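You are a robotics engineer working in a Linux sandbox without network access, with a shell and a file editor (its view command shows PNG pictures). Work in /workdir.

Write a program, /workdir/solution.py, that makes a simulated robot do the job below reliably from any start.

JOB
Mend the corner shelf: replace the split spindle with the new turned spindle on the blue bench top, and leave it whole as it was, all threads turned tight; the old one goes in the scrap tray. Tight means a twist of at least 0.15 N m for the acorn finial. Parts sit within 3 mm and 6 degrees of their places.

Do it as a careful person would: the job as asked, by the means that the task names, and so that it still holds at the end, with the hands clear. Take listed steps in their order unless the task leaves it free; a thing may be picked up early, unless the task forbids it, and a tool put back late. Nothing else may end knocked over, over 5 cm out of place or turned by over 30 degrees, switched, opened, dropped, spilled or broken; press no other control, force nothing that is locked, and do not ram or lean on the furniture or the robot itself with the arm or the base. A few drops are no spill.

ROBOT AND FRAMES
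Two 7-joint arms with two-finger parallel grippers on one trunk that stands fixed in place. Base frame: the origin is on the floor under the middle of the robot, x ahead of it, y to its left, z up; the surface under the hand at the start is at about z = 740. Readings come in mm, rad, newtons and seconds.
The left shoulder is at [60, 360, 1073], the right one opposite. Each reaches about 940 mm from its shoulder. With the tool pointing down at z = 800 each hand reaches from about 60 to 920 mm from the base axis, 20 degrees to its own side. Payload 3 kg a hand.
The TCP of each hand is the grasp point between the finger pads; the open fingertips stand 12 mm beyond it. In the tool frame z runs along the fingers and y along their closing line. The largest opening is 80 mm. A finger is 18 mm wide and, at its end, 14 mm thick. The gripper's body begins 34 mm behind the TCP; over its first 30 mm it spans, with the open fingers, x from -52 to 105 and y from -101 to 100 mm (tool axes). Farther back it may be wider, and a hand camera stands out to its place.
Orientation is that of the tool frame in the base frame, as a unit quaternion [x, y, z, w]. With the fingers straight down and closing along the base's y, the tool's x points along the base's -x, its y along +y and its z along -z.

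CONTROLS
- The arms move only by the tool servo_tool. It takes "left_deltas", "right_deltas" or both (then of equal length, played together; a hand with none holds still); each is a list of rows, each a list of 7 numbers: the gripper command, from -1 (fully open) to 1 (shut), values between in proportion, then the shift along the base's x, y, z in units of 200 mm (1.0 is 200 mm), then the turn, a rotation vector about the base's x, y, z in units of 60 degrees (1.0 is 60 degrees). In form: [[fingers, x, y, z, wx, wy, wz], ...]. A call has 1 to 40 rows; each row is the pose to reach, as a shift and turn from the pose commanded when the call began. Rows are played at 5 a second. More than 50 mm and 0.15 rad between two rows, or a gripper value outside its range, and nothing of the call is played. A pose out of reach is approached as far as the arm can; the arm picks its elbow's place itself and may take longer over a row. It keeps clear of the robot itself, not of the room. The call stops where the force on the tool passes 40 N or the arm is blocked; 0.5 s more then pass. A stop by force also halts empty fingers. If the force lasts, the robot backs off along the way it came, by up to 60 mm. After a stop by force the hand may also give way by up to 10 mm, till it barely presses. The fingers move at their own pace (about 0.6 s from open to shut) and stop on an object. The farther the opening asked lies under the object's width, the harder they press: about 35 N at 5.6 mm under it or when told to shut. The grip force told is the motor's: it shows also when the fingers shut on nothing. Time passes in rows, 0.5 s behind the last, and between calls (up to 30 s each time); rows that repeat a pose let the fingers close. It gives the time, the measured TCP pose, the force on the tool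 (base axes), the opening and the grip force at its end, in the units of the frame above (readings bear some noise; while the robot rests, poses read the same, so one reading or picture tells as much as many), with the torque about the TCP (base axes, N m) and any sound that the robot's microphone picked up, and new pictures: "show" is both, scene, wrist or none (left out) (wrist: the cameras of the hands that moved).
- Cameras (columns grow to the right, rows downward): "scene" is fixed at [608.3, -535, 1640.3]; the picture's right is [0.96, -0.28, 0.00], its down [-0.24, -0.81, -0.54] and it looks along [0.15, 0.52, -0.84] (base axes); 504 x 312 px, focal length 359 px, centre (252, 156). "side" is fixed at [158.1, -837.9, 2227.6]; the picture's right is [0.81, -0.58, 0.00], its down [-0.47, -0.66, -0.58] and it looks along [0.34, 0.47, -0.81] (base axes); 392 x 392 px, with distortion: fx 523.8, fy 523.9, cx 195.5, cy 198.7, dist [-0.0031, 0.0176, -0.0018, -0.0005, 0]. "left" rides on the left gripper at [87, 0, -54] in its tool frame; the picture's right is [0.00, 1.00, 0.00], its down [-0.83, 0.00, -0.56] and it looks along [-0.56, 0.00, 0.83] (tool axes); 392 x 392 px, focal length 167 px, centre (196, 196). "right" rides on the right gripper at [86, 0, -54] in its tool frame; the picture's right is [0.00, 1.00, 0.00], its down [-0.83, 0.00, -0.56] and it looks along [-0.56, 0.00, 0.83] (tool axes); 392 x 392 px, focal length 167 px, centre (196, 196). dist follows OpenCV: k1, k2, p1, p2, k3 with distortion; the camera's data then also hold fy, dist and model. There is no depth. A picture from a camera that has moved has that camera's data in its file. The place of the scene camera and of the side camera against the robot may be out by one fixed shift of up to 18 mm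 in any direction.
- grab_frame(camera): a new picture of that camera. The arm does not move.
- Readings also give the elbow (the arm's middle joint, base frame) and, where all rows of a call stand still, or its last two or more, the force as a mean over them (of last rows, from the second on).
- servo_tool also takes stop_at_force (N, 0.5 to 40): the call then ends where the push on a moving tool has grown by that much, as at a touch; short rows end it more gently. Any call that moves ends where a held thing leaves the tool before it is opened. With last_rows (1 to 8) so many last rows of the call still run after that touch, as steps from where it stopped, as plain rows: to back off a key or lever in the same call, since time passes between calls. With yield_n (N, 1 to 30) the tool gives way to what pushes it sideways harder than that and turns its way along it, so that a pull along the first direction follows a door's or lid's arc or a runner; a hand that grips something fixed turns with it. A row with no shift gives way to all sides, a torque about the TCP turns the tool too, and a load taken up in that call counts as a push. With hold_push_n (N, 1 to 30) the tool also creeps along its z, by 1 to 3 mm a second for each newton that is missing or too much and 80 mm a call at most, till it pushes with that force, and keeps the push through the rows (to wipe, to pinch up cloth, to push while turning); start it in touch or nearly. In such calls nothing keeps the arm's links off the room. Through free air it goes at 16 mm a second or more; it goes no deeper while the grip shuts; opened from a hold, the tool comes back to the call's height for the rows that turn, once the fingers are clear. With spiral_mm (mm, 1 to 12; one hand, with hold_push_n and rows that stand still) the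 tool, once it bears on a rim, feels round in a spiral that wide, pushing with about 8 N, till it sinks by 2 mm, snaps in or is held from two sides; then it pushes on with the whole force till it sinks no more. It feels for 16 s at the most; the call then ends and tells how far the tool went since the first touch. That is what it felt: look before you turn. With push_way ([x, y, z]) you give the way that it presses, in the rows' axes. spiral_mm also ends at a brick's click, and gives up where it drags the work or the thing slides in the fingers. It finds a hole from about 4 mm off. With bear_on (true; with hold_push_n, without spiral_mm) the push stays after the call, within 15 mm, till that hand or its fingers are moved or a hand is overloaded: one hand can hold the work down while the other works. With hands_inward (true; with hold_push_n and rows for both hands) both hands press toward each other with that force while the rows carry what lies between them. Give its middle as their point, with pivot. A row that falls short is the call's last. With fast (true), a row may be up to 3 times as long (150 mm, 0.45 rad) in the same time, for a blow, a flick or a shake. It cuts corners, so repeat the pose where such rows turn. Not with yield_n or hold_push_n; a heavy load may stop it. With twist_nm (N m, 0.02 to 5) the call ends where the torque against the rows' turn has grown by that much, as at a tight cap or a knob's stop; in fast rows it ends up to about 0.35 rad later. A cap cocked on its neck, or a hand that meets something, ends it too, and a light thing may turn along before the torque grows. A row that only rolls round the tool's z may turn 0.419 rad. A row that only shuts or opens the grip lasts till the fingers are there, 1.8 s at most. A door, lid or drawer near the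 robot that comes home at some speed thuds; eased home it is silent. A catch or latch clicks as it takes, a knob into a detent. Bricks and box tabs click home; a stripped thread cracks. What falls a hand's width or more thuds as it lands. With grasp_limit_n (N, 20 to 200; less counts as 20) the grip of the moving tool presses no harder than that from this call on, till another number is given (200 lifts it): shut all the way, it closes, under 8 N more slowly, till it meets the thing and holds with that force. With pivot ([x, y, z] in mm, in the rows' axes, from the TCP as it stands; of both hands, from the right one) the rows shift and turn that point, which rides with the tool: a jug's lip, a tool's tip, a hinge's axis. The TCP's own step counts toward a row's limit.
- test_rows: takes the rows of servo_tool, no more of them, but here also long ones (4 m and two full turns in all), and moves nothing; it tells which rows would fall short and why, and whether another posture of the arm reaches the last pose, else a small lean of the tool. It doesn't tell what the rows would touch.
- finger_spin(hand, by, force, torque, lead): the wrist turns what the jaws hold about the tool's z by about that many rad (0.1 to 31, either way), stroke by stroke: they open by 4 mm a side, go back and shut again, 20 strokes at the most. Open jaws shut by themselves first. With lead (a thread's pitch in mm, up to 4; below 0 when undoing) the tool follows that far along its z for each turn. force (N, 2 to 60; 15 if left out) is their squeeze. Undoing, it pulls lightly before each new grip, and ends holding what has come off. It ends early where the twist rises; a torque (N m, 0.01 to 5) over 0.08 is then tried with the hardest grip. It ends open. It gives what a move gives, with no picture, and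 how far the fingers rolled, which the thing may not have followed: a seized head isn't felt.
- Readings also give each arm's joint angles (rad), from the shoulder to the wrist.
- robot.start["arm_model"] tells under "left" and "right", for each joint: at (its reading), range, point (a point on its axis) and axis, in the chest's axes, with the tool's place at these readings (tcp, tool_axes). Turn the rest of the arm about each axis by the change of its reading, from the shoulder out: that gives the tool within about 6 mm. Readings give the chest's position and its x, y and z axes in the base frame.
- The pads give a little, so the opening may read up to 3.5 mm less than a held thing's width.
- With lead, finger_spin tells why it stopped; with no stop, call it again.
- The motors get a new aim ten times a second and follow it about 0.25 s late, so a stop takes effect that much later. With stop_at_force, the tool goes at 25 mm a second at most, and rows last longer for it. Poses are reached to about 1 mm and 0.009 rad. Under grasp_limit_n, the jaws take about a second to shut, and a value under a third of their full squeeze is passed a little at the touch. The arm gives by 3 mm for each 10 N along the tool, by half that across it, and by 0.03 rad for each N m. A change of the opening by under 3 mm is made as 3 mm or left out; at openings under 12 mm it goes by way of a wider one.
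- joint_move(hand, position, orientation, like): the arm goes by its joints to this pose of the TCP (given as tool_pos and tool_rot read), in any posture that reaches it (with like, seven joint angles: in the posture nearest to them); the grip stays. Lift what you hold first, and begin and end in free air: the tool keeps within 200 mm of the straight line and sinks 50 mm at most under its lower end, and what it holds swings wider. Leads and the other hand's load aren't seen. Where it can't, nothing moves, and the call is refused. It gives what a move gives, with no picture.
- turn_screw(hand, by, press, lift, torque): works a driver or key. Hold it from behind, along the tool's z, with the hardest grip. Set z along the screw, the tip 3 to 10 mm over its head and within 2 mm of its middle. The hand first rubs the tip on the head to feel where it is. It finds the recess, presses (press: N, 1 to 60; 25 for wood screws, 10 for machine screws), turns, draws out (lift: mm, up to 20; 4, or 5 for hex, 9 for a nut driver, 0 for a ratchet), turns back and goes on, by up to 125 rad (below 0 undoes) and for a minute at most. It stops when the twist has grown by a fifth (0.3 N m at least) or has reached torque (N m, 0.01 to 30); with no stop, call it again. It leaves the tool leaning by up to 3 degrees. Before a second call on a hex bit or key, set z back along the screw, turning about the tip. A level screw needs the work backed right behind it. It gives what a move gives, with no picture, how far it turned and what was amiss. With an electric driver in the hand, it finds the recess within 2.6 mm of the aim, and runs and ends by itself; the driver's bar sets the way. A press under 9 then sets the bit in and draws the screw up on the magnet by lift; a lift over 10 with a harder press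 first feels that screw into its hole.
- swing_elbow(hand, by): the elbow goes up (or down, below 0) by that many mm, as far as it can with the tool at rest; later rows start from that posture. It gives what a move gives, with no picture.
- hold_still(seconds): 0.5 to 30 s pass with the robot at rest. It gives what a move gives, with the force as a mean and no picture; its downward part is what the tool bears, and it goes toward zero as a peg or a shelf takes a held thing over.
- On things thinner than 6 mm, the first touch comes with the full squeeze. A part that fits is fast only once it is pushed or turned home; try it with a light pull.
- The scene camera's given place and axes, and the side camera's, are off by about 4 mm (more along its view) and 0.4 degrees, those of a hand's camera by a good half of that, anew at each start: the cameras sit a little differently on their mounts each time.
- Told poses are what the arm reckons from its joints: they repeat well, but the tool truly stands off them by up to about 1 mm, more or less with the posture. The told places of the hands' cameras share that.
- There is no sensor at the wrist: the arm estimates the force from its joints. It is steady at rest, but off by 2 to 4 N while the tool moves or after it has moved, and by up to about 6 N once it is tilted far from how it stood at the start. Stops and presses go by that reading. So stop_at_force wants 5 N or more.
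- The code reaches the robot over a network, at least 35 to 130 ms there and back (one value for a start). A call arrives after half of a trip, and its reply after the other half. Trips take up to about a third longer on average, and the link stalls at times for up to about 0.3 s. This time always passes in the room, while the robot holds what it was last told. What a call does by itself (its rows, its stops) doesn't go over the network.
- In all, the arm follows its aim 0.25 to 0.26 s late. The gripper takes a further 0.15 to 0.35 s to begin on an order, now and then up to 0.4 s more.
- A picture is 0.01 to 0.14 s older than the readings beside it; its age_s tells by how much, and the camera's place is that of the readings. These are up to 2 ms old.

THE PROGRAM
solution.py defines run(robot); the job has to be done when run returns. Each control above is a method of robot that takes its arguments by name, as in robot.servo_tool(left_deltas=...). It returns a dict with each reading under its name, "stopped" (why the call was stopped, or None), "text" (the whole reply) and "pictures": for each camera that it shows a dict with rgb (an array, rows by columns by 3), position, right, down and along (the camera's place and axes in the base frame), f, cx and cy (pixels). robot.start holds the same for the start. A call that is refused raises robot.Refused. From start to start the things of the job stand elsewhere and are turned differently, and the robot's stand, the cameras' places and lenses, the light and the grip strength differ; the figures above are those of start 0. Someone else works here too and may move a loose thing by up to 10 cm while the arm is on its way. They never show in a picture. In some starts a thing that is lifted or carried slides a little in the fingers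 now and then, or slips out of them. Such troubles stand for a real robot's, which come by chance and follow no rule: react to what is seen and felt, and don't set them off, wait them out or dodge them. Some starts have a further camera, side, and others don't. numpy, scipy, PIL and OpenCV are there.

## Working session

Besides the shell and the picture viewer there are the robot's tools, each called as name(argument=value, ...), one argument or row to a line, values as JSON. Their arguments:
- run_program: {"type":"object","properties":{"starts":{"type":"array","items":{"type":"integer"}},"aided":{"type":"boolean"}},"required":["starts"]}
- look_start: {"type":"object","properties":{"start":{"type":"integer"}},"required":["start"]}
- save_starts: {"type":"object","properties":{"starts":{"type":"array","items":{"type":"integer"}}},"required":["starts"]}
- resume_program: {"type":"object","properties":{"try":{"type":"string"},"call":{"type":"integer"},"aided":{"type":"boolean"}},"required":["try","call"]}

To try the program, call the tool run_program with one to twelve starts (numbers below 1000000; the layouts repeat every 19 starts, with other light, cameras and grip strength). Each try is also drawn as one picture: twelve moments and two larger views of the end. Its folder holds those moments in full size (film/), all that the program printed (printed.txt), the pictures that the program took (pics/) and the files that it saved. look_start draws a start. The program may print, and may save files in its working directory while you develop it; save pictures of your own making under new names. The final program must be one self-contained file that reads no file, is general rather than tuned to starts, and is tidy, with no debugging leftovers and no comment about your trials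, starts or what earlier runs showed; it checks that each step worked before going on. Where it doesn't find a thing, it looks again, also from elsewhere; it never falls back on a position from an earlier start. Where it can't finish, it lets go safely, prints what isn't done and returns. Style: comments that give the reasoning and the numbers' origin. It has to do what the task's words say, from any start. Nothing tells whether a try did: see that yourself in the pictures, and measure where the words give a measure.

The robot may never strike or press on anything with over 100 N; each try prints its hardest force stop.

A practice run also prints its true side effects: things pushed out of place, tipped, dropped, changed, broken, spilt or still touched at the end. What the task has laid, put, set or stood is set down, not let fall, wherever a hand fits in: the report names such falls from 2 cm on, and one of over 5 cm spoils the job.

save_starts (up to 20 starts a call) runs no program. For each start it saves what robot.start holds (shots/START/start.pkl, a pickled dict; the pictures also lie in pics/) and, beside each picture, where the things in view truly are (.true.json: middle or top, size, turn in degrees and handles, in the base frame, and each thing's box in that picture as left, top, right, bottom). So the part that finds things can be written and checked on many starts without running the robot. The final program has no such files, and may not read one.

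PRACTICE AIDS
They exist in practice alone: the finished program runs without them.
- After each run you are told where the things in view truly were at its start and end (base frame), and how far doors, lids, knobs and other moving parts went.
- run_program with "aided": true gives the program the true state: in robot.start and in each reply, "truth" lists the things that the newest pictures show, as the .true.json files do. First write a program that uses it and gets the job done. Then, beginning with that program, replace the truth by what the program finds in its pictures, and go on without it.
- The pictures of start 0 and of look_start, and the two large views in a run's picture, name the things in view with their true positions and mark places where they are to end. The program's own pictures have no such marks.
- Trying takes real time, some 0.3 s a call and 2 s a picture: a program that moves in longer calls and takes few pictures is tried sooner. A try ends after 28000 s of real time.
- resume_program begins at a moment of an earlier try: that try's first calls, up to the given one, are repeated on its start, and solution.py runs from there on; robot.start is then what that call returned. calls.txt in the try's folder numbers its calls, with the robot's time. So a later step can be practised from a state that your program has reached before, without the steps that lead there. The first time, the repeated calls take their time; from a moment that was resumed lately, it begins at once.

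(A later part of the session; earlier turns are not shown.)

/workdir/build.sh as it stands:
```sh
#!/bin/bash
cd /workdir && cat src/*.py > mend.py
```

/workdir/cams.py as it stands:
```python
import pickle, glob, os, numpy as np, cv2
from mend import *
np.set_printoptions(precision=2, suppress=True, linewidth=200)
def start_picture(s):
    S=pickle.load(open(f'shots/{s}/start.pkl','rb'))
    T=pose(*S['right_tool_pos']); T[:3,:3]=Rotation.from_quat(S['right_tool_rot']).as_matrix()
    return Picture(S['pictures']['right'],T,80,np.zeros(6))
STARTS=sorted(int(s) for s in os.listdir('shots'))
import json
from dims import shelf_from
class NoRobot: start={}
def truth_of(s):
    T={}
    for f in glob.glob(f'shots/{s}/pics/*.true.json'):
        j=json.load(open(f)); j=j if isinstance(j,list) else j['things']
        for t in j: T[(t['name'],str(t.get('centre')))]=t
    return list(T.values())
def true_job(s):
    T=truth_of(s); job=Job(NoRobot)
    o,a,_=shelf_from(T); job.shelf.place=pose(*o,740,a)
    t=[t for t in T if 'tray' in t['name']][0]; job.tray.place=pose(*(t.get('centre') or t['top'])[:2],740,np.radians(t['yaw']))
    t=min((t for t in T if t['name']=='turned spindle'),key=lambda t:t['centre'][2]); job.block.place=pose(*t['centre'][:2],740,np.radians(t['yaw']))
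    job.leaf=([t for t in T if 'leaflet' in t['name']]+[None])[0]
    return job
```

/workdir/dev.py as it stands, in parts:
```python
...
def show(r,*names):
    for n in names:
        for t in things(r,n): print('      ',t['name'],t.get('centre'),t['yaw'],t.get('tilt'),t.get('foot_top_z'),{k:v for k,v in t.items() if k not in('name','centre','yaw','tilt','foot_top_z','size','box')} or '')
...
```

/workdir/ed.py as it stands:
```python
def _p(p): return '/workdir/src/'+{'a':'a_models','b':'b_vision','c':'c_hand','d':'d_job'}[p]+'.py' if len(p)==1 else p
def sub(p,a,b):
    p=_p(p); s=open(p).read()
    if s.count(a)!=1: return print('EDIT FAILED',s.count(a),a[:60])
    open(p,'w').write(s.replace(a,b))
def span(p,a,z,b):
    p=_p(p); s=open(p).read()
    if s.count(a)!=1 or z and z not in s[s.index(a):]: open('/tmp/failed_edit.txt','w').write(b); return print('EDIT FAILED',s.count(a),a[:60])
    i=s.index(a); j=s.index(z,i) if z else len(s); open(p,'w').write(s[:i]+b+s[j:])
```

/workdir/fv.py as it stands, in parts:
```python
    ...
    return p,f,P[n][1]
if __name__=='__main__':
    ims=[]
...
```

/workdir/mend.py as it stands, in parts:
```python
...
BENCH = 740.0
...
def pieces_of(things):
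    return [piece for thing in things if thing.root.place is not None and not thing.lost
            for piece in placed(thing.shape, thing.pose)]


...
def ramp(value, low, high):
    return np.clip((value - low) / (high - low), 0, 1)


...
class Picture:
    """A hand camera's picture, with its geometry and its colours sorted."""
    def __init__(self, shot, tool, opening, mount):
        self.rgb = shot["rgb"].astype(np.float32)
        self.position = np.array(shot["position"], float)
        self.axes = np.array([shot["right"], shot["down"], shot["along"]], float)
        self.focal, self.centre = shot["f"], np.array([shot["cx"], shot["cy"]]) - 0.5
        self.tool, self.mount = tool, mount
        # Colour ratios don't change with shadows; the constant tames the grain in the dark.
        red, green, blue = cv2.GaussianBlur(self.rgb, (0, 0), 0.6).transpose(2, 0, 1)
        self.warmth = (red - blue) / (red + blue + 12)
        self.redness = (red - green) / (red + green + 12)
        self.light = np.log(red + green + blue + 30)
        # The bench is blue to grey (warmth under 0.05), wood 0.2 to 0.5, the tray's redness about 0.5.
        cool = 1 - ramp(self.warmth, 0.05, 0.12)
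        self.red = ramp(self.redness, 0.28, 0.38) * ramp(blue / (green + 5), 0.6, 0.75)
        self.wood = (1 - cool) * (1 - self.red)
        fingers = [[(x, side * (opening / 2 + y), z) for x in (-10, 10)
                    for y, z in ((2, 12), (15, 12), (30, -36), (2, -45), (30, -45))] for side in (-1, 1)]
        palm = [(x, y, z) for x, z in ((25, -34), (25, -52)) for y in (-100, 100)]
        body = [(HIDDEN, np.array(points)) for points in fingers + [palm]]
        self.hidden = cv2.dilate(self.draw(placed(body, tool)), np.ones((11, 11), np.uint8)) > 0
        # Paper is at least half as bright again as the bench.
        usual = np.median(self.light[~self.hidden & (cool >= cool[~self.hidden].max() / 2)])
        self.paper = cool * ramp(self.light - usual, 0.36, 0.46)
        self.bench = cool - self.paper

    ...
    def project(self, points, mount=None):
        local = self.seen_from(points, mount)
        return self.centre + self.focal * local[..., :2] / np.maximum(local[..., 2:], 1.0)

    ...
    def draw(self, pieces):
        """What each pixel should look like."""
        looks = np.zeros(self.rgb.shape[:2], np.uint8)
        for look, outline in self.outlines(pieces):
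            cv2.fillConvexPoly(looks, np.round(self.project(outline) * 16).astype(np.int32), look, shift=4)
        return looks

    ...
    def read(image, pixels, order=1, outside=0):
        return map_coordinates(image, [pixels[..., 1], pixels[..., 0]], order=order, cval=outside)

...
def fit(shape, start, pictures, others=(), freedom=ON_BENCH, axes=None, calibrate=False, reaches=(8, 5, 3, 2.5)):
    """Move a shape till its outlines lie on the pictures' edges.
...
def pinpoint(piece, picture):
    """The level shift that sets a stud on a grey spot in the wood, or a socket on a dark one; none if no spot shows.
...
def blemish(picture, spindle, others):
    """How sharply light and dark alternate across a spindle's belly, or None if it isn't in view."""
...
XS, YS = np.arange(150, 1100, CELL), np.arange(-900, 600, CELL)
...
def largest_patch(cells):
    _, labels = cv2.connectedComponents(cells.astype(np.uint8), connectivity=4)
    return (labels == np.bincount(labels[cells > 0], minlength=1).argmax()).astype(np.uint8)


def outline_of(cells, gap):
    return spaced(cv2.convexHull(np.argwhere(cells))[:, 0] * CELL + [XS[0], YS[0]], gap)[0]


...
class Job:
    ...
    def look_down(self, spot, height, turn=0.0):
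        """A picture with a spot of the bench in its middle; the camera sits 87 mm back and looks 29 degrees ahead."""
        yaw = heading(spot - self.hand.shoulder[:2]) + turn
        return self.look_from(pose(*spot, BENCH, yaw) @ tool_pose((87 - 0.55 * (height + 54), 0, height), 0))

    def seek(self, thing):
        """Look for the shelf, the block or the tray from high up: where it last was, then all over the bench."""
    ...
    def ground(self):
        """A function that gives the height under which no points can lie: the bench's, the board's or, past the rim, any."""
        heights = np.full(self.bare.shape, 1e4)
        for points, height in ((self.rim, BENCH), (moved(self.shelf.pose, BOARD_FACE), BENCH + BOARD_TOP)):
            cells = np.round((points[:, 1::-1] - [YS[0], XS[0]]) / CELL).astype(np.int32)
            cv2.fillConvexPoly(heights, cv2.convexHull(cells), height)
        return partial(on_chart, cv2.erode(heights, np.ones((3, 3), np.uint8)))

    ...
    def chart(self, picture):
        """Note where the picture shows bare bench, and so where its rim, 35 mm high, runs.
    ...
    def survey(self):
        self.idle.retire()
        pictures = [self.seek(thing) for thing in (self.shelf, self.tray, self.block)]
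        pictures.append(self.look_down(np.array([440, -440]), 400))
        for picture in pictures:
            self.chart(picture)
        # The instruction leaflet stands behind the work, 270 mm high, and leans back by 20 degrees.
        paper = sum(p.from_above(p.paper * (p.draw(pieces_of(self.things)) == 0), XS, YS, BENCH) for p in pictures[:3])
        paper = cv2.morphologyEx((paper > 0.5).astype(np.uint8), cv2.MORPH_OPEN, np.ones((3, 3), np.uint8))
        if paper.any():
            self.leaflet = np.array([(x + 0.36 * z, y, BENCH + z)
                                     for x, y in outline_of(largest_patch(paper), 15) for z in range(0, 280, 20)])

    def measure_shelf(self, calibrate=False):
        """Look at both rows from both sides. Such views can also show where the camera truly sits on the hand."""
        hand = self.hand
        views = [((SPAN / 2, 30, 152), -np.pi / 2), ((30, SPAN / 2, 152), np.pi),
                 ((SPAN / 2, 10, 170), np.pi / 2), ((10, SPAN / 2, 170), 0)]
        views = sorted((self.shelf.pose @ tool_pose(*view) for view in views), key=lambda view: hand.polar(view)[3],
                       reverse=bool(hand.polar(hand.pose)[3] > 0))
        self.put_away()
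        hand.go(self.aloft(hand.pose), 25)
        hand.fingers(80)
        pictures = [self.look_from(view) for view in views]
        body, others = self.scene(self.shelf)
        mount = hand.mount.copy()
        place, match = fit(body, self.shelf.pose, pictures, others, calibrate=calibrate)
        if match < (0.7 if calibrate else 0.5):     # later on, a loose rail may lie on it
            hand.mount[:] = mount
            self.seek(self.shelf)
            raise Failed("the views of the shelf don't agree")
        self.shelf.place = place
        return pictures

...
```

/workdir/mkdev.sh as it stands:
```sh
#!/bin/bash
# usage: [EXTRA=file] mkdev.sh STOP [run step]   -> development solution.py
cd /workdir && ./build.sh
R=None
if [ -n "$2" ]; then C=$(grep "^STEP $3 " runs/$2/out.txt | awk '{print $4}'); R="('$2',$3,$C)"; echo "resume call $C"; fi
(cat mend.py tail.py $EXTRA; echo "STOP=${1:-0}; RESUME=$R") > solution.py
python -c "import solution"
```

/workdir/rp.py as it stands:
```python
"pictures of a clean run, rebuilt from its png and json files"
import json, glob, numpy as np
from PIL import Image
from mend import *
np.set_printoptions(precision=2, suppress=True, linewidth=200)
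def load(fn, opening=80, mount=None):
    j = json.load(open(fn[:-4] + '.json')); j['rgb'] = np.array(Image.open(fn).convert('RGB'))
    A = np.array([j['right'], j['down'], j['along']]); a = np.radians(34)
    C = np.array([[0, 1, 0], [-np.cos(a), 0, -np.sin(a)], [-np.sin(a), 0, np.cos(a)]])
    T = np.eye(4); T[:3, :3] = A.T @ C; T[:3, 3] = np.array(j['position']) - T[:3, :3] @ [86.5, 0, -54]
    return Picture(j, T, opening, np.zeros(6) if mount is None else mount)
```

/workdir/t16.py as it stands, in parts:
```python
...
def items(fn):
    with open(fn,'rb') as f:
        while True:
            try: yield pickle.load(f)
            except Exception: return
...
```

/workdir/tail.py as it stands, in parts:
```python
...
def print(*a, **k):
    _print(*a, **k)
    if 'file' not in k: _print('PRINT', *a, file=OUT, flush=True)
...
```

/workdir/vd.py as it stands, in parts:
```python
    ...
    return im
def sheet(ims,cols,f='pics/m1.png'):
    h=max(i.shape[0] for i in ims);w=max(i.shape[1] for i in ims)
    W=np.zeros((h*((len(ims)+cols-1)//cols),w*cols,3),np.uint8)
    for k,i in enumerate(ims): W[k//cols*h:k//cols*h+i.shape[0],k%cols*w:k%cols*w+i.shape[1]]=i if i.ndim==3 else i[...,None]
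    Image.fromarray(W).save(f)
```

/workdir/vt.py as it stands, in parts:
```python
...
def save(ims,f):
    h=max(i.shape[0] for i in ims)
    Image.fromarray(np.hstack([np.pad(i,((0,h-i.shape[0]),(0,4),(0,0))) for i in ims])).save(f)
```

```bash
cd /workdir && python - <<'E'
from ed import *
span('b','        # The bench is blue to grey','        fingers = [[','''        # The bench is blue to grey (warmth under 0.05), wood 0.15 to 0.5. The tray's redness is over 0.26,
        # and its green is as low as its blue, while wood's green lies about midway to its red.
        cool = 1 - ramp(self.warmth, 0.05, 0.12)
        self.red = ramp(self.redness, 0.22, 0.3) * ramp((red - green) / np.maximum(red - blue, 5), 0.7, 0.8)
        self.wood = (1 - cool) * (1 - self.red)
''')
span('b','        # Paper is at least half','        self.bench = cool','''        # Paper is at least half as bright again as the bench, or as bright as the camera can show.
        usual = np.median(self.light[~self.hidden & (cool >= cool[~self.hidden].max() / 2)])
        self.paper = cool * np.maximum(ramp(self.light - usual, 0.36, 0.46), ramp(green, 240, 250))
''')
E
./build.sh; python - <<'E'
from cams import *
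from rp import load
from PIL import Image
ims=[]
for s in (215,249,218,242,'013','021'):
    p=start_picture(s) if isinstance(s,int) else load(f'runs/032_start101/pics/{s}_right.png')
    a=p.rgb[:330].astype(np.uint8).copy(); cv2.putText(a,str(s),(5,20),0,0.7,(255,255,0),2)
    b=(np.dstack([p.wood+p.red+p.paper,p.wood*.6+p.paper,p.bench*.6+p.paper])*255).clip(0,255).astype(np.uint8)[:330]
    ims.append(np.hstack([a,b]))
Image.fromarray(np.vstack([np.hstack(ims[k:k+2]) for k in range(0,6,2)])).save('pics/m1.png')
E
```

```text
(no output)
```

View /workdir/pics/m1.png

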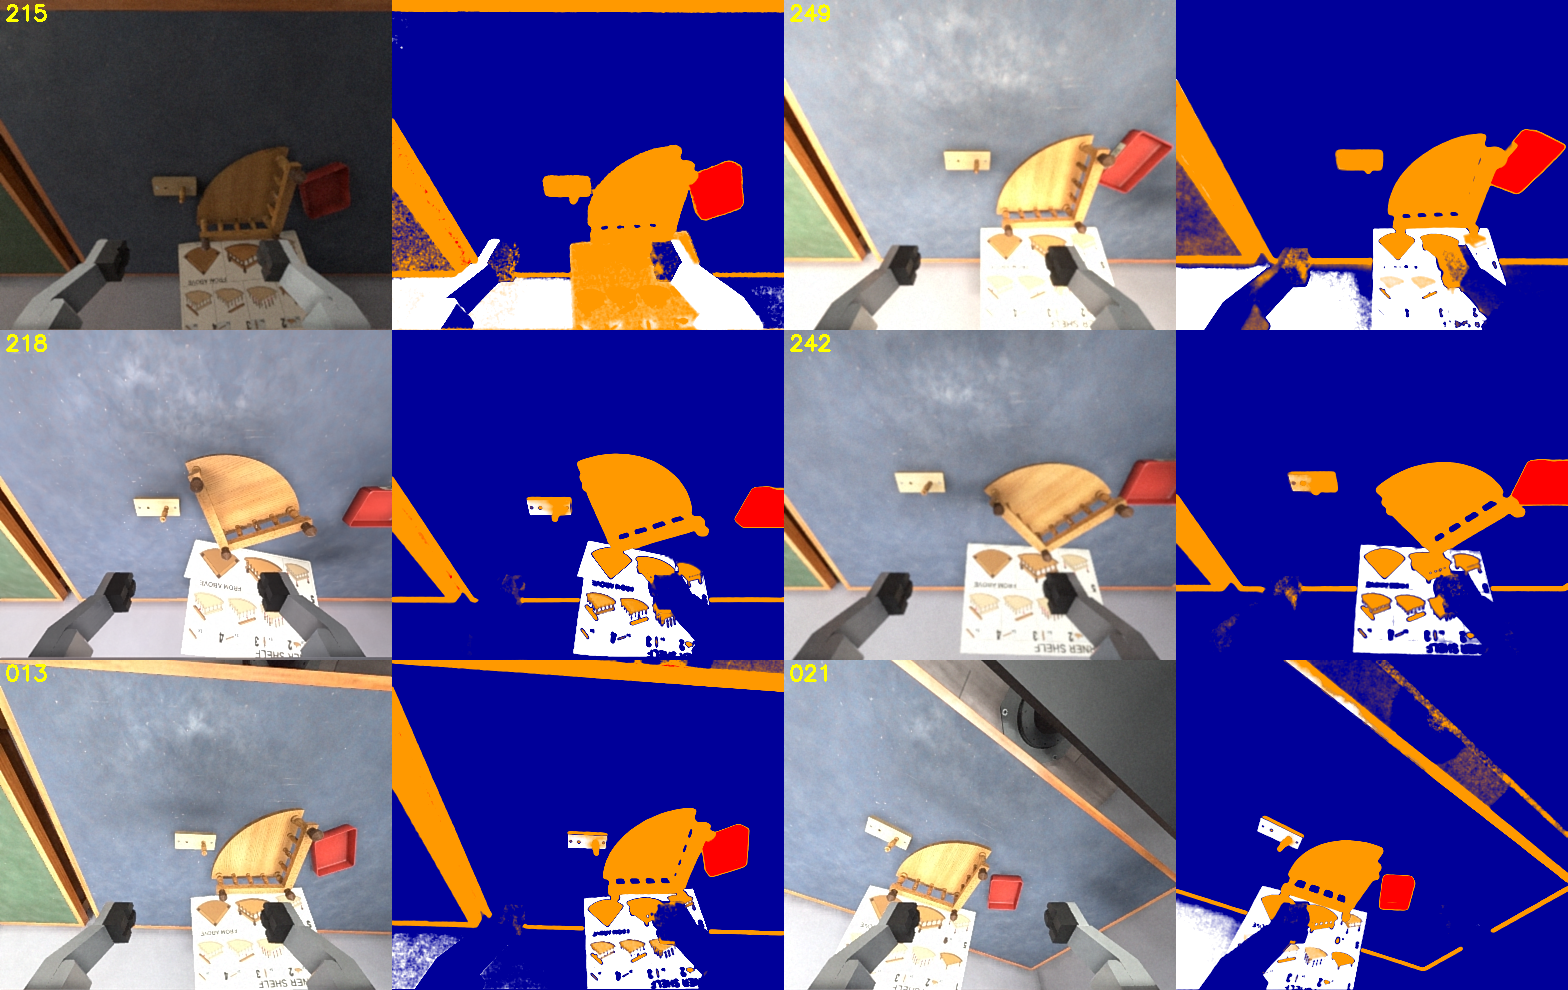

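```bash
cd /workdir && python - <<'E'
from ed import *
span('d','        pictures = [self.seek(thing) for thing in (self.shelf','    def measure_shelf','''        pictures = [self.seek(thing) for thing in (self.shelf, self.tray, self.block)]
        for picture in [self.look_down(np.array([440, -440]), 400)] + pictures[::-1]:
            self.chart(picture)
        # All else on the bench is the leaflet behind the work, 270 mm high and leaning back by 20 degrees.
        strange = (self.bare == 0) & (self.ground()(np.dstack(np.meshgrid(XS, YS, indexing="ij"))) == BENCH)
        strange = cv2.morphologyEx(strange.astype(np.uint8), cv2.MORPH_OPEN, np.ones((3, 3), np.uint8))
        if strange.any():
            foot = outline_of(largest_patch(strange), 15)
            self.leaflet = np.array([(x + 0.36 * z, y, BENCH + z) for x, y in foot for z in range(0, 280, 20)])

''')
E
./build.sh; python - <<'E'
from cams import *
from PIL import Image
seen=set(); ims=[]
for f in sorted(glob.glob('runs/0*/state2.pkl'))[::-1]:
    s=f.split('/')[1].split('start')[1]
    if int(s)%19 in seen: continue
    try: st=pickle.load(open(f,'rb')); J=st[-1]; job=Job(NoRobot); job.shelf.place=st[0]['place']; job.rim=J['rim']; job.bare=J['bare']
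    except Exception as e: continue
    if job.bare.shape!=(len(XS),len(YS)): continue
    seen.add(int(s)%19)
    strange = (job.bare == 0) & (job.ground()(np.dstack(np.meshgrid(XS, YS, indexing="ij"))) == BENCH)
    strange = cv2.morphologyEx(strange.astype(np.uint8), cv2.MORPH_OPEN, np.ones((3, 3), np.uint8))
    im=np.dstack([(job.bare==0)*150+strange*100,(job.bare==0)*150+strange*100,(job.bare==1)*200]).astype(np.uint8)
    for pts,c in ((J['leaflet'][J['leaflet'][:,2]==740],(255,0,0)),(outline_of(largest_patch(strange),15),(0,255,0))):
        for x,y in pts[:,:2]: cv2.circle(im,(int((y-YS[0])/5),int((x-XS[0])/5)),1,c,-1)
    cv2.putText(im,s,(5,20),0,0.6,(255,255,255),1); ims.append(im)
print(len(ims)); ims+= [ims[0]*0]*(-len(ims)%5)
Image.fromarray(np.vstack([np.hstack(ims[k:k+5]) for k in range(0,len(ims),5)])).save('pics/m1.png')
E
```

```text
7
```

View /workdir/pics/m1.png

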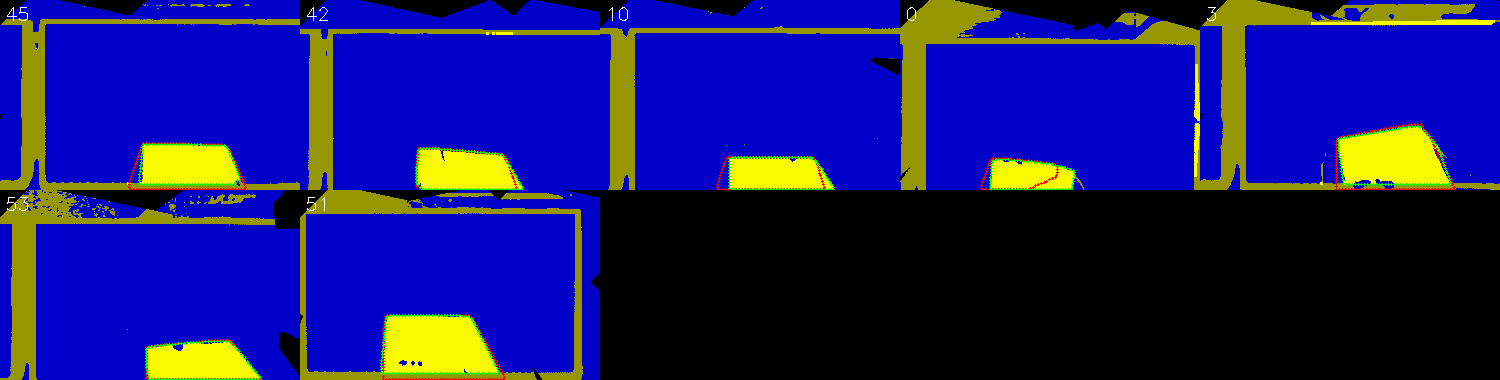

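```bash
cd /workdir && python - <<'E'
from ed import *
sub('d','[self.look_down(np.array([440, -440]), 400)] + pictures[::-1]','pictures + [self.look_down(np.array([440, -440]), 400)]')
sub('d','cv2.MORPH_OPEN, np.ones((3, 3), np.uint8))','cv2.MORPH_OPEN, np.ones((7, 7), np.uint8))')
E
./mkdev.sh 0; cat summ.py | head -40
```

```text
from truth import truth
import numpy as np,pickle,sys
for s in map(int,sys.argv[1:]):
    T=truth(s)
    st=pickle.load(open(f'shots/{s}/start.pkl','rb'))
    g=lambda n:[t for t in T if t['name']==n]
    sh=g('galleried corner shelf')[0]
    a=np.radians(sh['yaw']);R=np.array([[np.cos(a),np.sin(a)],[-np.sin(a),np.cos(a)]])
    loc=lambda t:np.round(R@(np.array(t['centre'][:2])-sh['centre'][:2]))
    new=[t for t in g('turned spindle') if t['centre'][2]<790]
    tr=[t for t in g('scrap tray')][0]
    lf=g('shelf leaflet')
    print(s,sh['centre'][:2],sh['yaw'],sh['size'][0],'split',[loc(t) for t in g('split spindle')],'low',loc(g('lower gallery rail')[0]),'new',[(t['centre'],t['yaw']) for t in new],'tray',tr.get('top',tr.get('centre'))[:2],tr['yaw'],[(t['centre'][:2],t['yaw']) for t in lf],len(st['pictures']),set(t['name'] for t in T)-{'galleried corner shelf','turned spindle','split spindle','scrap tray','shelf leaflet','acorn finial','lower gallery rail','upper gallery rail'})
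```

run_program(
  starts=[215,249],
  aided=true,
)

```text
start 215: the program ran to its end; ended at 990 s after 435 calls; force stops 0; side effects: none; picture: runs/036_start215/film.png
truly, at the start (base frame, mm): galleried corner shelf middle [631.0, -159.0, 793.0], turned -176.0 degrees; turned spindle middle [676.0, -54.0, 790.0], turned -176.0 degrees; turned spindle middle [615.0, -310.0, 789.0], turned -90.0 degrees; turned spindle middle [578.0, -61.0, 790.0], turned -176.0 degrees; turned spindle middle [729.0, -100.0, 790.0], turned -176.0 degrees; turned spindle middle [732.0, -149.0, 790.0], turned -176.0 degrees; turned spindle middle [736.0, -198.0, 790.0], turned -176.0 degrees; lower gallery rail middle [625.0, -58.0, 829.0], turned -176.0 degrees; upper gallery rail middle [732.0, -151.0, 829.0], turned -86.0 degrees; acorn finial middle [725.0, -51.0, 857.0], turned -176.0 degrees; acorn finial middle [529.0, -64.0, 857.0], turned -176.0 degrees; acorn finial middle [739.0, -247.0, 857.0], turned -176.0 degrees; split spindle middle [627.0, -58.0, 790.0], turned -176.0 degrees; scrap tray top [630.0, 94.0, 744.0], turned -151.0 degrees; scrap tray middle [630.0, 94.0, 757.0], turned -151.0 degrees
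truly, at the end (base frame, mm): galleried corner shelf middle [628.0, -161.0, 793.0], turned -177.0 degrees; turned spindle middle [674.0, -58.0, 790.0], turned -177.0 degrees; turned spindle middle [625.0, -60.0, 790.0], turned -62.0 degrees; turned spindle middle [576.0, -63.0, 790.0], turned -177.0 degrees; turned spindle middle [726.0, -104.0, 790.0], turned -178.0 degrees; turned spindle middle [728.0, -154.0, 790.0], turned -178.0 degrees; turned spindle middle [731.0, -203.0, 790.0], turned -178.0 degrees; lower gallery rail middle [623.0, -60.0, 829.0], turned -177.0 degrees; upper gallery rail middle [729.0, -155.0, 829.0], turned -87.0 degrees; acorn finial middle [723.0, -55.0, 857.0], turned -164.0 degrees; acorn finial middle [527.0, -65.0, 857.0], turned -134.0 degrees; acorn finial middle [733.0, -252.0, 857.0], turned -75.0 degrees; split spindle middle [634.0, 88.0, 752.0], turned -140.0 degrees; scrap tray top [631.0, 94.0, 744.0], turned -151.0 degrees
The shelf is mended.

start 249: the program ran to its end; ended at 1157 s after 530 calls; force stops 0; side effects: none; picture: runs/036_start249/film.png
truly, at the start (base frame, mm): galleried corner shelf middle [675.0, -81.0, 793.0], turned -176.0 degrees; turned spindle middle [720.0, 23.0, 790.0], turned -176.0 degrees; turned spindle middle [615.0, -260.0, 789.0], turned -90.0 degrees; turned spindle middle [622.0, 17.0, 790.0], turned -176.0 degrees; turned spindle middle [773.0, -23.0, 790.0], turned -176.0 degrees; turned spindle middle [776.0, -72.0, 790.0], turned -176.0 degrees; turned spindle middle [779.0, -121.0, 790.0], turned -176.0 degrees; lower gallery rail middle [669.0, 20.0, 829.0], turned -176.0 degrees; upper gallery rail middle [776.0, -74.0, 829.0], turned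 -86.0 degrees; acorn finial middle [769.0, 26.0, 857.0], turned -176.0 degrees; acorn finial middle [573.0, 13.0, 857.0], turned -176.0 degrees; acorn finial middle [782.0, -170.0, 857.0], turned -176.0 degrees; split spindle middle [671.0, 20.0, 790.0], turned -176.0 degrees; scrap tray top [620.0, 154.0, 744.0], turned -20.0 degrees; scrap tray middle [620.0, 154.0, 757.0], turned -20.0 degrees
truly, at the end (base frame, mm): galleried corner shelf middle [667.0, -79.0, 793.0], turned -177.0 degrees; turned spindle middle [713.0, 24.0, 790.0], turned -177.0 degrees; turned spindle middle [665.0, 22.0, 790.0], turned -71.0 degrees; turned spindle middle [615.0, 20.0, 790.0], turned -176.0 degrees; turned spindle middle [765.0, -22.0, 790.0], turned -177.0 degrees; turned spindle middle [767.0, -71.0, 790.0], turned -177.0 degrees; turned spindle middle [770.0, -121.0, 790.0], turned -177.0 degrees; lower gallery rail middle [662.0, 22.0, 829.0], turned -177.0 degrees; upper gallery rail middle [768.0, -73.0, 829.0], turned -87.0 degrees; acorn finial middle [763.0, 27.0, 857.0], turned -138.0 degrees; acorn finial middle [566.0, 18.0, 857.0], turned -89.0 degrees; acorn finial middle [772.0, -170.0, 857.0], turned -173.0 degrees; split spindle middle [604.0, 161.0, 752.0], turned -118.0 degrees; scrap tray top [621.0, 155.0, 744.0], turned -20.0 degrees
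Trying to tell which spindle is split: no spindle stands out as split
Trying to tell which spindle is split: no spindle stands out as split
Trying to tell which spindle is split: no spindle stands out as split
Trying to tell which spindle is split: no spindle stands out as split
Trying to take off the corner finial: the right hand was stopped on its way to [ 425. -125.  909.]
Trying to take off the corner finial: the corner finial slipped out of the fingers
The shelf is mended.
```

```bash
cd /workdir && cat > brief.py <<'E'
"one-screen digest of dev runs: weak matches, large errors, blemish margins"
import sys,re,glob,collections
import numpy as np
for r in sys.argv[1:]:
  for f in sorted(glob.glob(f'runs/{r}*/out.txt')):
    L=open(f).read().split('\n'); M=collections.defaultdict(list); B=collections.defaultdict(float); pins=[]; w=0; first=None
    for l in L:
        if m:=re.match(r'\s+(fit|search)@(\d+)\s+(held)?\s*(\w+) ([\d.]+)',l): M[(m[1][0]+(m[3] or '')[:1],m[4])].append((int(m[2]),float(m[5])))
        if m:=re.match(r'\s+blemish@(\d+) (\[.*\]) ([\d.]+)',l):
            first=first or int(m[1])
            if int(m[1])<first+8: B[m[2]]=max(B[m[2]],float(m[3]))
        if m:=re.match(r'\s+pinpoint@\d+ \[(.*)\]',l): pins.append(round(float(np.hypot(*map(float,m[1].split()))),1))
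        w+=' r 40 ' in l
    o=[]
    for k,v in M.items():
        best=collections.defaultdict(float)
        for n,x in v: best[n]=max(best[n],x)
        n=min(best,key=best.get); o.append(f'{k[0]}.{k[1]} {best[n]}@{n}')
    print(f.split('/')[1],'|',', '.join(o),'| blem',sorted(B.values())[-3:],'| pin',pins,'| wiggles',w)
E
python brief.py 036 027 026; grep -B2 -A2 "was stopped on" runs/036_start249/out.txt | cut -c1-260; grep blemish runs/036_start249/out.txt | head -12; ls runs/036_start249/pics/*right.png | sed -n 6,12p
```

```text
036_start215 | s.shelf 0.8@4, s.tray 0.95@7, s.block 0.75@11, f.shelf 0.75@327, fh.acorn 0.76@401, fh.rail 0.58@243, fh.spindle 0.57@164, f.tray 0.7@169, f.block 0.85@219, f.rail 0.47@229, f.acorn 0.51@345, f.spindle 0.65@425 | blem [0.106, 0.119, 0.195] | pin [0.7, 0.4, 1.8, 1.4, 1.1, 0.6] | wiggles 0
036_start249 | s.shelf 0.81@4, s.tray 0.5@10, s.block 0.75@12, f.shelf 0.59@24, fh.acorn 0.87@96, f.block 0.45@323, f.acorn 0.86@505, fh.rail 0.75@226, fh.spindle 0.59@268, f.tray 0.66@274, f.rail 0.61@319, f.spindle 0.8@509 | blem [0.117, 0.145, 0.148] | pin [0.2, 1.0, 0.9, 1.7, 0.4] | wiggles 1
027_start0 | s.shelf 0.9@4, s.tray 0.58@8, s.block 0.86@14, f.shelf 0.54@24, fh.acorn 0.79@96, f.tray 0.74@241, f.acorn 0.57@365, fh.rail 0.73@211, fh.spindle 0.74@266, f.block 0.92@250, f.rail 0.73@306, f.spindle 0.78@441 | blem [0.091, 0.117, 0.312] | pin [1.1, 0.3, 1.0, 0.7, 3.3] | wiggles 0
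027_start10 | s.shelf 0.38@376, s.tray 0.74@10, s.block 0.97@12, f.shelf 0.06@354, fh.acorn 0.74@52, fh.rail 0.67@276, fh.spindle 0.58@212, f.tray 0.86@174, f.block 0.94@186, f.rail 0.78@225 | blem [0.108, 0.112, 0.161] | pin [0.3, 0.4, 0.3, 0.6] | wiggles 0
027_start42 | s.shelf 0.94@4, s.tray 0.0@5, s.block 0.9@13, f.shelf 0.9@197, fh.acorn 0.91@44, fh.rail 0.76@142, fh.spindle 0.86@170, f.tray 0.74@172, f.block 0.98@179, f.rail 0.84@206, f.acorn 0.91@258, f.spindle 0.93@366 | blem [0.117, 0.141, 0.435] | pin [0.3, 0.2, 1.1, 0.4, 0.8] | wiggles 0
027_start45 | s.shelf 0.92@4, s.tray 0.47@10, s.block 0.92@12, f.shelf 0.82@164, fh.acorn 0.86@300, fh.rail 0.75@143, fh.spindle 0.69@193, f.tray 0.67@169, f.block 0.98@180, f.rail 0.87@365, f.acorn 0.85@361, f.spindle 0.98@365 | blem [0.087, 0.098, 0.287] | pin [0.3, 0.3, 0.4, 1.0, 0.4] | wiggles 0
026_start0 | s.shelf 0.9@4, s.tray 0.56@8, s.block 0.81@14, f.shelf 0.58@24, fh.acorn 0.71@526, fh.rail 0.05@287, fh.spindle 0.64@241, f.tray 0.76@190, f.block 0.83@307, f.rail 0.76@251, f.acorn 0.72@518 | blem [0.101, 0.102, 0.312] | pin [] | wiggles 0
026_start3 | s.shelf 0.74@6, s.tray 0.0@8, s.block 0.82@27, f.shelf 0.84@91, fh.acorn 0.82@91, fh.rail 0.83@144, fh.spindle 0.57@215, f.tray 0.87@190, f.block 0.98@201, f.rail 0.85@385, f.acorn 0.85@345, f.spindle 0.91@385 | blem [0.108, 0.12, 0.327] | pin [] | wiggles 0
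   .132 287s r 5 [425.1, -124.2, 909.8] q3 1.607 q7 -2.854 F [0.0, 0.8, 0.1] w 24.5 28.7  
   .133 288s r 8 [424.7, -125.1, 908.9] q3 1.621 q7 -2.449 F [0.4, -0.9, 0.3] w 14.8 0.1  heard: thud | stopped in row 4 (right hand): the held thing left the tool; the commanded pose is now the measured one
PRINT Trying to take off the corner finial: the right hand was stopped on its way to [ 425. -125.  909.]
   .134 291s r 11 [540.1, -360.8, 1140.1] q3 2.028 q7 -2.937 F [0.4, 0.8, -3.2] w 0.0 22.8  
PRINT Trying to take off the corner finial: the corner finial slipped out of the fingers
  blemish@38 [664.   6.] 0.053
  blemish@40 [664.   6.] 0.07
  blemish@40 [614.   2.] 0.148
  blemish@42 [614.   2.] 0.113
  blemish@38 [565.  -2.] 0.054
  blemish@40 [565.  -2.] 0.069
  blemish@42 [565.  -2.] 0.074
  blemish@38 [716. -40.] 0.07
  blemish@40 [716. -40.] 0.117
  blemish@36 [720. -89.] 0.1
  blemish@38 [720. -89.] 0.036
  blemish@36 [ 724. -138.] 0.119
runs/036_start249/pics/015_right.png
runs/036_start249/pics/017_right.png
runs/036_start249/pics/019_right.png
runs/036_start249/pics/022_right.png
runs/036_start249/pics/025_right.png
runs/036_start249/pics/027_right.png
runs/036_start249/pics/030_right.png
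```

```bash
cd /workdir && cat > t21.py <<'E'
"dataset of the calibration views"
from mend import *
import glob,os,pickle
def items(fn):
    with open(fn,'rb') as f:
        while True:
            try: yield pickle.load(f)
            except Exception: return
os.makedirs('data/cal',exist_ok=True)
for d in sorted(glob.glob('runs/*/fits.pkl')):
    run=d.split('/')[1]
    if os.path.exists(f'data/cal/{run}.pkl'): continue
    F=[]
    for x in items(d):
        if x[6].get('calibrate'): F.append(x)
        if x[0][0]>90: break
    if not F: continue
    P={}
    for i,(n,k,v) in enumerate(items(f'runs/{run}/log.pkl')):
        if 'right_tool_pos' in v: last=v
        if i and 'right' in (v.get('pictures') or {}):
            T=np.eye(4); T[:3,:3]=Rotation.from_quat(last['right_tool_rot']).as_matrix(); T[:3,3]=last['right_tool_pos']
            P[i]=(v['pictures']['right'],T,last['right_grip_width'])
        if i>95: break
    ns,shape,start,others,freedom,axes,k,mount,W,m=F[0]
    mount=np.zeros(6); pics=[Picture(*P[n],mount) for n in ns]
    W,m=fit(shape,start,pics,others,calibrate=True)
    pickle.dump(([P[n] for n in ns],mount,W),open(f'data/cal/{run}.pkl','wb')); print(run,len(ns),round(m,2),end='; ')
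E
python t21.py; cat > t22.py <<'E'
from mend import *
import glob,pickle,sys
from PIL import Image
np.set_printoptions(precision=2, suppress=True, linewidth=200)
class R: start={}
def cal(run):
    P,mount,W=pickle.load(open(f'data/cal/{run}.pkl','rb')); job=Job(R); job.shelf.place=W
    return job,[Picture(*p,mount) for p in P]
RUNS=[f.split('/')[-1][:-4] for f in sorted(glob.glob('data/cal/*'))]
def crop(p,S,k=4):
    t=p.position-S[:3,3]; a=np.arctan2(t[1],t[0]); u=np.array([-np.sin(a),np.cos(a),0]); n=np.array([np.cos(a),np.sin(a),0])
    pts=S[:3,3]+np.array([[u*x+n*6+[0,0,z] for x in np.arange(-12,12,1/k)] for z in np.arange(68,8,-1/k)])
    px=p.project(pts).astype(np.float32); return cv2.remap(p.rgb,px[...,0],px[...,1],cv2.INTER_CUBIC)
if __name__=='__main__':
    rows=[]
    for run in sys.argv[1:]:
        job,pics=cal(run); above=pieces_of(job.rails+job.finials); r=[]
        for i,s in enumerate(job.spindles):
            for j,p in enumerate(pics):
                b=blemish(p,s.pose,above)
                if b is not None:
                    c=crop(p,s.pose); c=(c*min(3,110/np.median(c[:,30:66]))).clip(0,255).astype(np.uint8); cv2.putText(c,f'{i}/{j} {b:.2f}',(2,12),0,0.45,(255,255,255),1); r.append(c)
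        r=(r+[r[0]*0]*16)[:16]; rows.append(np.hstack(r))
    Image.fromarray(np.vstack(rows)).save('pics/m1.png')
E
python t22.py 036_start249 036_start215 027_start10 027_start42
```

```text
Traceback (most recent call last):
  File "/workdir/t21.py", line 26, in <module>
    mount=np.zeros(6); pics=[Picture(*P[n],mount) for n in ns]
                             ~~~~~~~^^^^^^^^^^^^^
  File "/workdir/mend.py", line 222, in __init__
    red, green, blue = cv2.GaussianBlur(self.rgb, (0, 0), 0.6).transpose(2, 0, 1)
                       ~~~~~~~~~~~~~~~~~~~~~~~~~~~~~~~~~~~~~~~~~~~~~~~~~^^^^^^^^^
ValueError: axes don't match array
Traceback (most recent call last):
  File "/workdir/t22.py", line 17, in <module>
    job,pics=cal(run); above=pieces_of(job.rails+job.finials); r=[]
             ~~~^^^^^
  File "/workdir/t22.py", line 7, in cal
    P,mount,W=pickle.load(open(f'data/cal/{run}.pkl','rb')); job=Job(R); job.shelf.place=W
                          ~~~~^^^^^^^^^^^^^^^^^^^^^^^^^^^^
FileNotFoundError: [Errno 2] No such file or directory: 'data/cal/036_start249.pkl'
```

View /workdir/pics/m1.png

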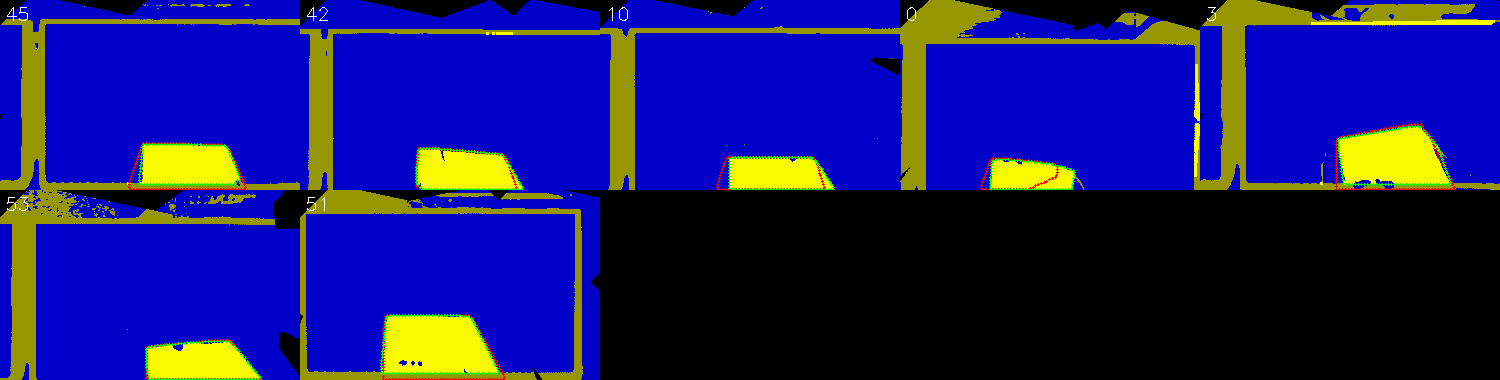

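```bash
cd /workdir && sed -n '/^class Rec/,$p' dev.py | head -30; cat ds.py | head -20
```

```text
class Rec:
    "robot wrapper that logs every reply"
    def __init__(s,r):
        s._r=r; s.start=r.start; s.Refused=r.Refused; s._f=open('log.pkl','wb'); s._put('start',{},r.start)
    def _put(s,n,k,v):
        import cv2
        v=dict(v)
        if v.get('pictures'):
            v['pictures']={c:{**p,'rgb':cv2.imencode('.png',p['rgb'])[1]} for c,p in v['pictures'].items()}
        pickle.dump((n,k,v),s._f); s._f.flush()
    def __getattr__(s,n):
        def f(**k):
            v=getattr(s._r,n)(**k); s._put(n,k,v); return v
        return f
def readlog(d):
    import cv2
    out=[]
    with open(d+'/log.pkl','rb') as f:
        while True:
            try: n,k,v=pickle.load(f)
            except Exception: break
            for p in (v.get('pictures') or {}).values(): p['rgb']=cv2.imdecode(p['rgb'],1)
            out.append((n,k,v))
    return out
def quiet():
    import sys
    sys.stdout=open('out.txt','w',buffering=1)
def near(r,p,name='acorn'):
    t=min(things(r,name),key=lambda t:np.linalg.norm(np.array(t['centre'])-p)); g=(things(r,'gall') or [{}])[0]
    print('     ',name,t['centre'],t['yaw'],t['tilt'],t['foot_top_z'],g.get('centre'),g.get('yaw'),g.get('tilt'))
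from vd import *
import glob,pickle
def data(pattern='*'):
    for fn in sorted(glob.glob(f'data/{pattern}.pkl')):
        yield from pickle.load(open(fn,'rb'))
def picture(d): return mend.Picture({**d['shot'],'rgb':cv2.imdecode(d['shot']['rgb'],1)},d['tool'],d['w'],d['mount'].copy())
def kind(shape):
    n=len(shape[0][1]); l=shape[0][0]
    size=np.ptp(shape[0][1],axis=0)
    if size[1]>200: return 'shelf'
    if size[0]>180: return 'rail'
    if size[0]>140: return 'tray'
    if size[0]>100: return 'block'
    return 'acorn' if size[0]>15 else 'spindle'
def shelves():
    for d in data():
        if kind(d['shape'])=='shelf' and not d['freedom'][2] and d['m']>0.6:
            try: d['S']=true_shelf(d['truth'])
            except Exception: continue
            d['at']=moved(inv(d['S']),d['tool'][:3,3])
```

```bash
cd /workdir && sed -i "s/P\[i\]=(v\['pictures'\]\['right'\],/P[i]=({**v['pictures']['right'],'rgb':cv2.imdecode(v['pictures']['right']['rgb'],1)},/" t21.py && python t21.py; python t22.py 036_start249 036_start215 027_start10 027_start42
```

```text
015_start0 4 0.9; 015_start1 4 0.97; 015_start5 4 0.95; 017_start40 4 0.97; 017_start41 4 0.96; 017_start42 4 0.96; 017_start44 4 0.96; 017_start45 4 0.98; 017_start48 4 0.94; 017_start52 4 0.98; 017_start53 4 0.96; 017_start54 4 0.97; 017_start55 4 0.92; 017_start62 4 0.97; 019_start41 4 0.96; 019_start62 4 0.97; 022_start48 4 0.95; 022_start52 4 0.98; 024_start51 4 0.96; 024_start53 4 0.97; 025_start51 4 0.97; 025_start53 4 0.97; 026_start0 4 0.91; 026_start3 4 0.97; 027_start0 4 0.91; 027_start10 4 0.92; 027_start42 4 0.97; 027_start45 4 0.97; 036_start215 4 0.78; 036_start249 4 0.93; 
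```

View /workdir/pics/m1.png

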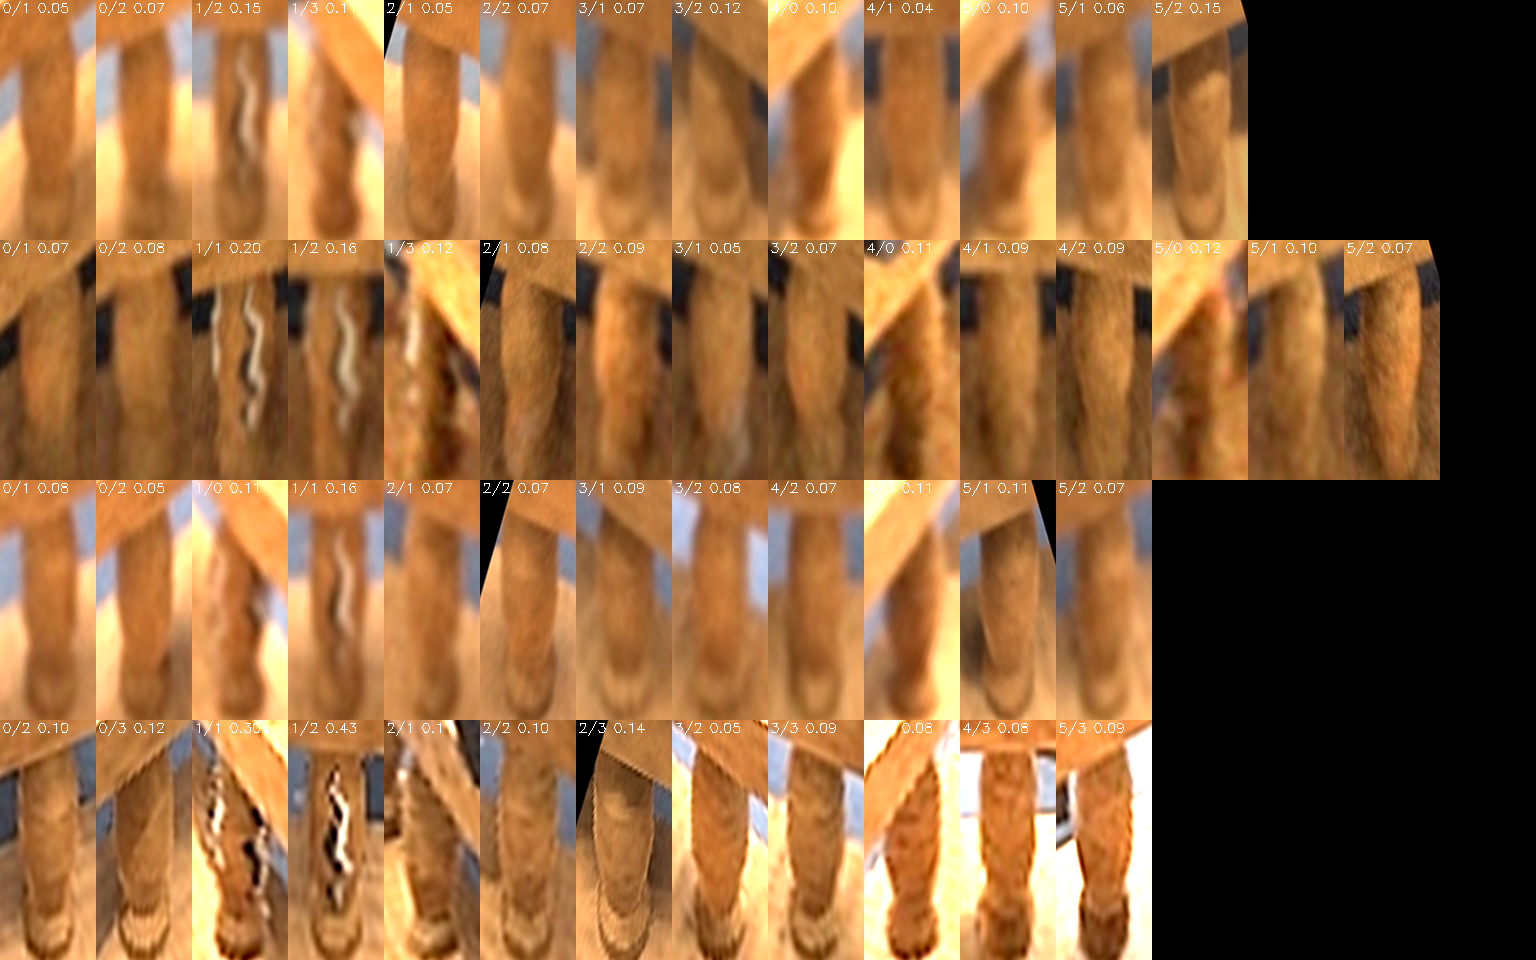

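```bash
cd /workdir && cat > t23.py <<'E'
from t22 import *
def blem(picture, spindle, others, half, blur=0):
    towards = picture.position - spindle[:3, 3]
    angles = np.arctan2(towards[1], towards[0]) + np.linspace(-half, half, 17)
    points = spindle[:3, 3] + [[(7 * np.cos(a), 7 * np.sin(a), z) for a in angles] for z in range(24, 53, 2)]
    pixels = picture.project(points)
    covered = picture.read((picture.hidden | (picture.draw(others) > 0)).astype(np.uint8), pixels, 0, 1).any(1)
    if covered.mean() > 0.4 or np.hypot(*towards[:2]) < 0.5 * towards[2]: return 0
    w = picture.read(picture.warmth, pixels[~covered])
    banks = np.minimum(np.maximum.accumulate(w, 1), np.maximum.accumulate(w[:, ::-1], 1)[:, ::-1])
    return (banks - w).max(1).mean()
for run in RUNS:
    job,pics=cal(run); above=pieces_of(job.rails+job.finials); o=[]
    for f in (lambda *a: blemish(*a) or 0, lambda *a: blem(*a,0.7), lambda *a: blem(*a,1.0)):
        m=np.array([max(f(p,s.pose,above) for p in pics) for s in job.spindles]); o.append(f'{m[1]:.3f}/{np.delete(m,1).max():.3f}={m[1]/np.delete(m,1).max():.1f}')
    print(run,*o)
E
python t23.py
```

```text
015_start0 0.342/0.087=3.9 0.170/0.021=8.2 0.242/0.023=10.3
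015_start1 0.330/0.100=3.3 0.191/0.026=7.4 0.237/0.027=8.7
015_start5 0.252/0.109=2.3 0.157/0.022=7.2 0.217/0.021=10.3
017_start40 0.293/0.157=1.9 0.197/0.021=9.4 0.266/0.030=9.0
017_start41 0.289/0.094=3.1 0.216/0.020=10.8 0.249/0.021=11.6
017_start42 0.370/0.137=2.7 0.230/0.027=8.6 0.238/0.025=9.6
017_start44 0.216/0.150=1.4 0.147/0.023=6.4 0.171/0.027=6.3
017_start45 0.289/0.087=3.3 0.184/0.021=8.7 0.205/0.029=7.0
017_start48 0.280/0.097=2.9 0.185/0.021=9.0 0.259/0.025=10.2
017_start52 0.267/0.081=3.3 0.198/0.010=19.9 0.236/0.013=18.7
017_start53 0.265/0.119=2.2 0.195/0.020=9.8 0.223/0.022=10.0
017_start54 0.377/0.081=4.6 0.222/0.023=9.7 0.274/0.028=9.9
017_start55 0.181/0.106=1.7 0.111/0.014=8.1 0.160/0.014=11.3
017_start62 0.273/0.106=2.6 0.142/0.018=7.8 0.219/0.021=10.4
019_start41 0.241/0.092=2.6 0.185/0.017=11.1 0.203/0.017=12.2
019_start62 0.190/0.107=1.8 0.131/0.021=6.3 0.165/0.024=6.8
022_start48 0.265/0.090=2.9 0.167/0.015=11.1 0.246/0.018=13.4
022_start52 0.270/0.092=2.9 0.169/0.010=16.5 0.222/0.014=16.2
024_start51 0.268/0.113=2.4 0.169/0.016=10.7 0.258/0.019=13.6
024_start53 0.262/0.115=2.3 0.204/0.019=10.5 0.228/0.019=11.9
025_start51 0.262/0.103=2.5 0.156/0.015=10.3 0.243/0.015=15.9
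025_start53 0.255/0.110=2.3 0.193/0.023=8.5 0.212/0.022=9.5
026_start0 0.312/0.101=3.1 0.153/0.018=8.6 0.224/0.027=8.3
026_start3 0.327/0.108=3.0 0.211/0.018=11.6 0.220/0.021=10.7
027_start0 0.312/0.091=3.4 0.176/0.019=9.1 0.229/0.027=8.5
027_start10 0.161/0.112=1.4 0.107/0.012=8.8 0.136/0.014=9.7
027_start42 0.435/0.141=3.1 0.222/0.029=7.6 0.230/0.032=7.1
027_start45 0.287/0.098=2.9 0.163/0.019=8.5 0.195/0.021=9.2
036_start215 0.195/0.119=1.6 0.087/0.033=2.6 0.180/0.040=4.5
036_start249 0.148/0.145=1.0 0.110/0.010=10.8 0.133/0.013=10.5
```

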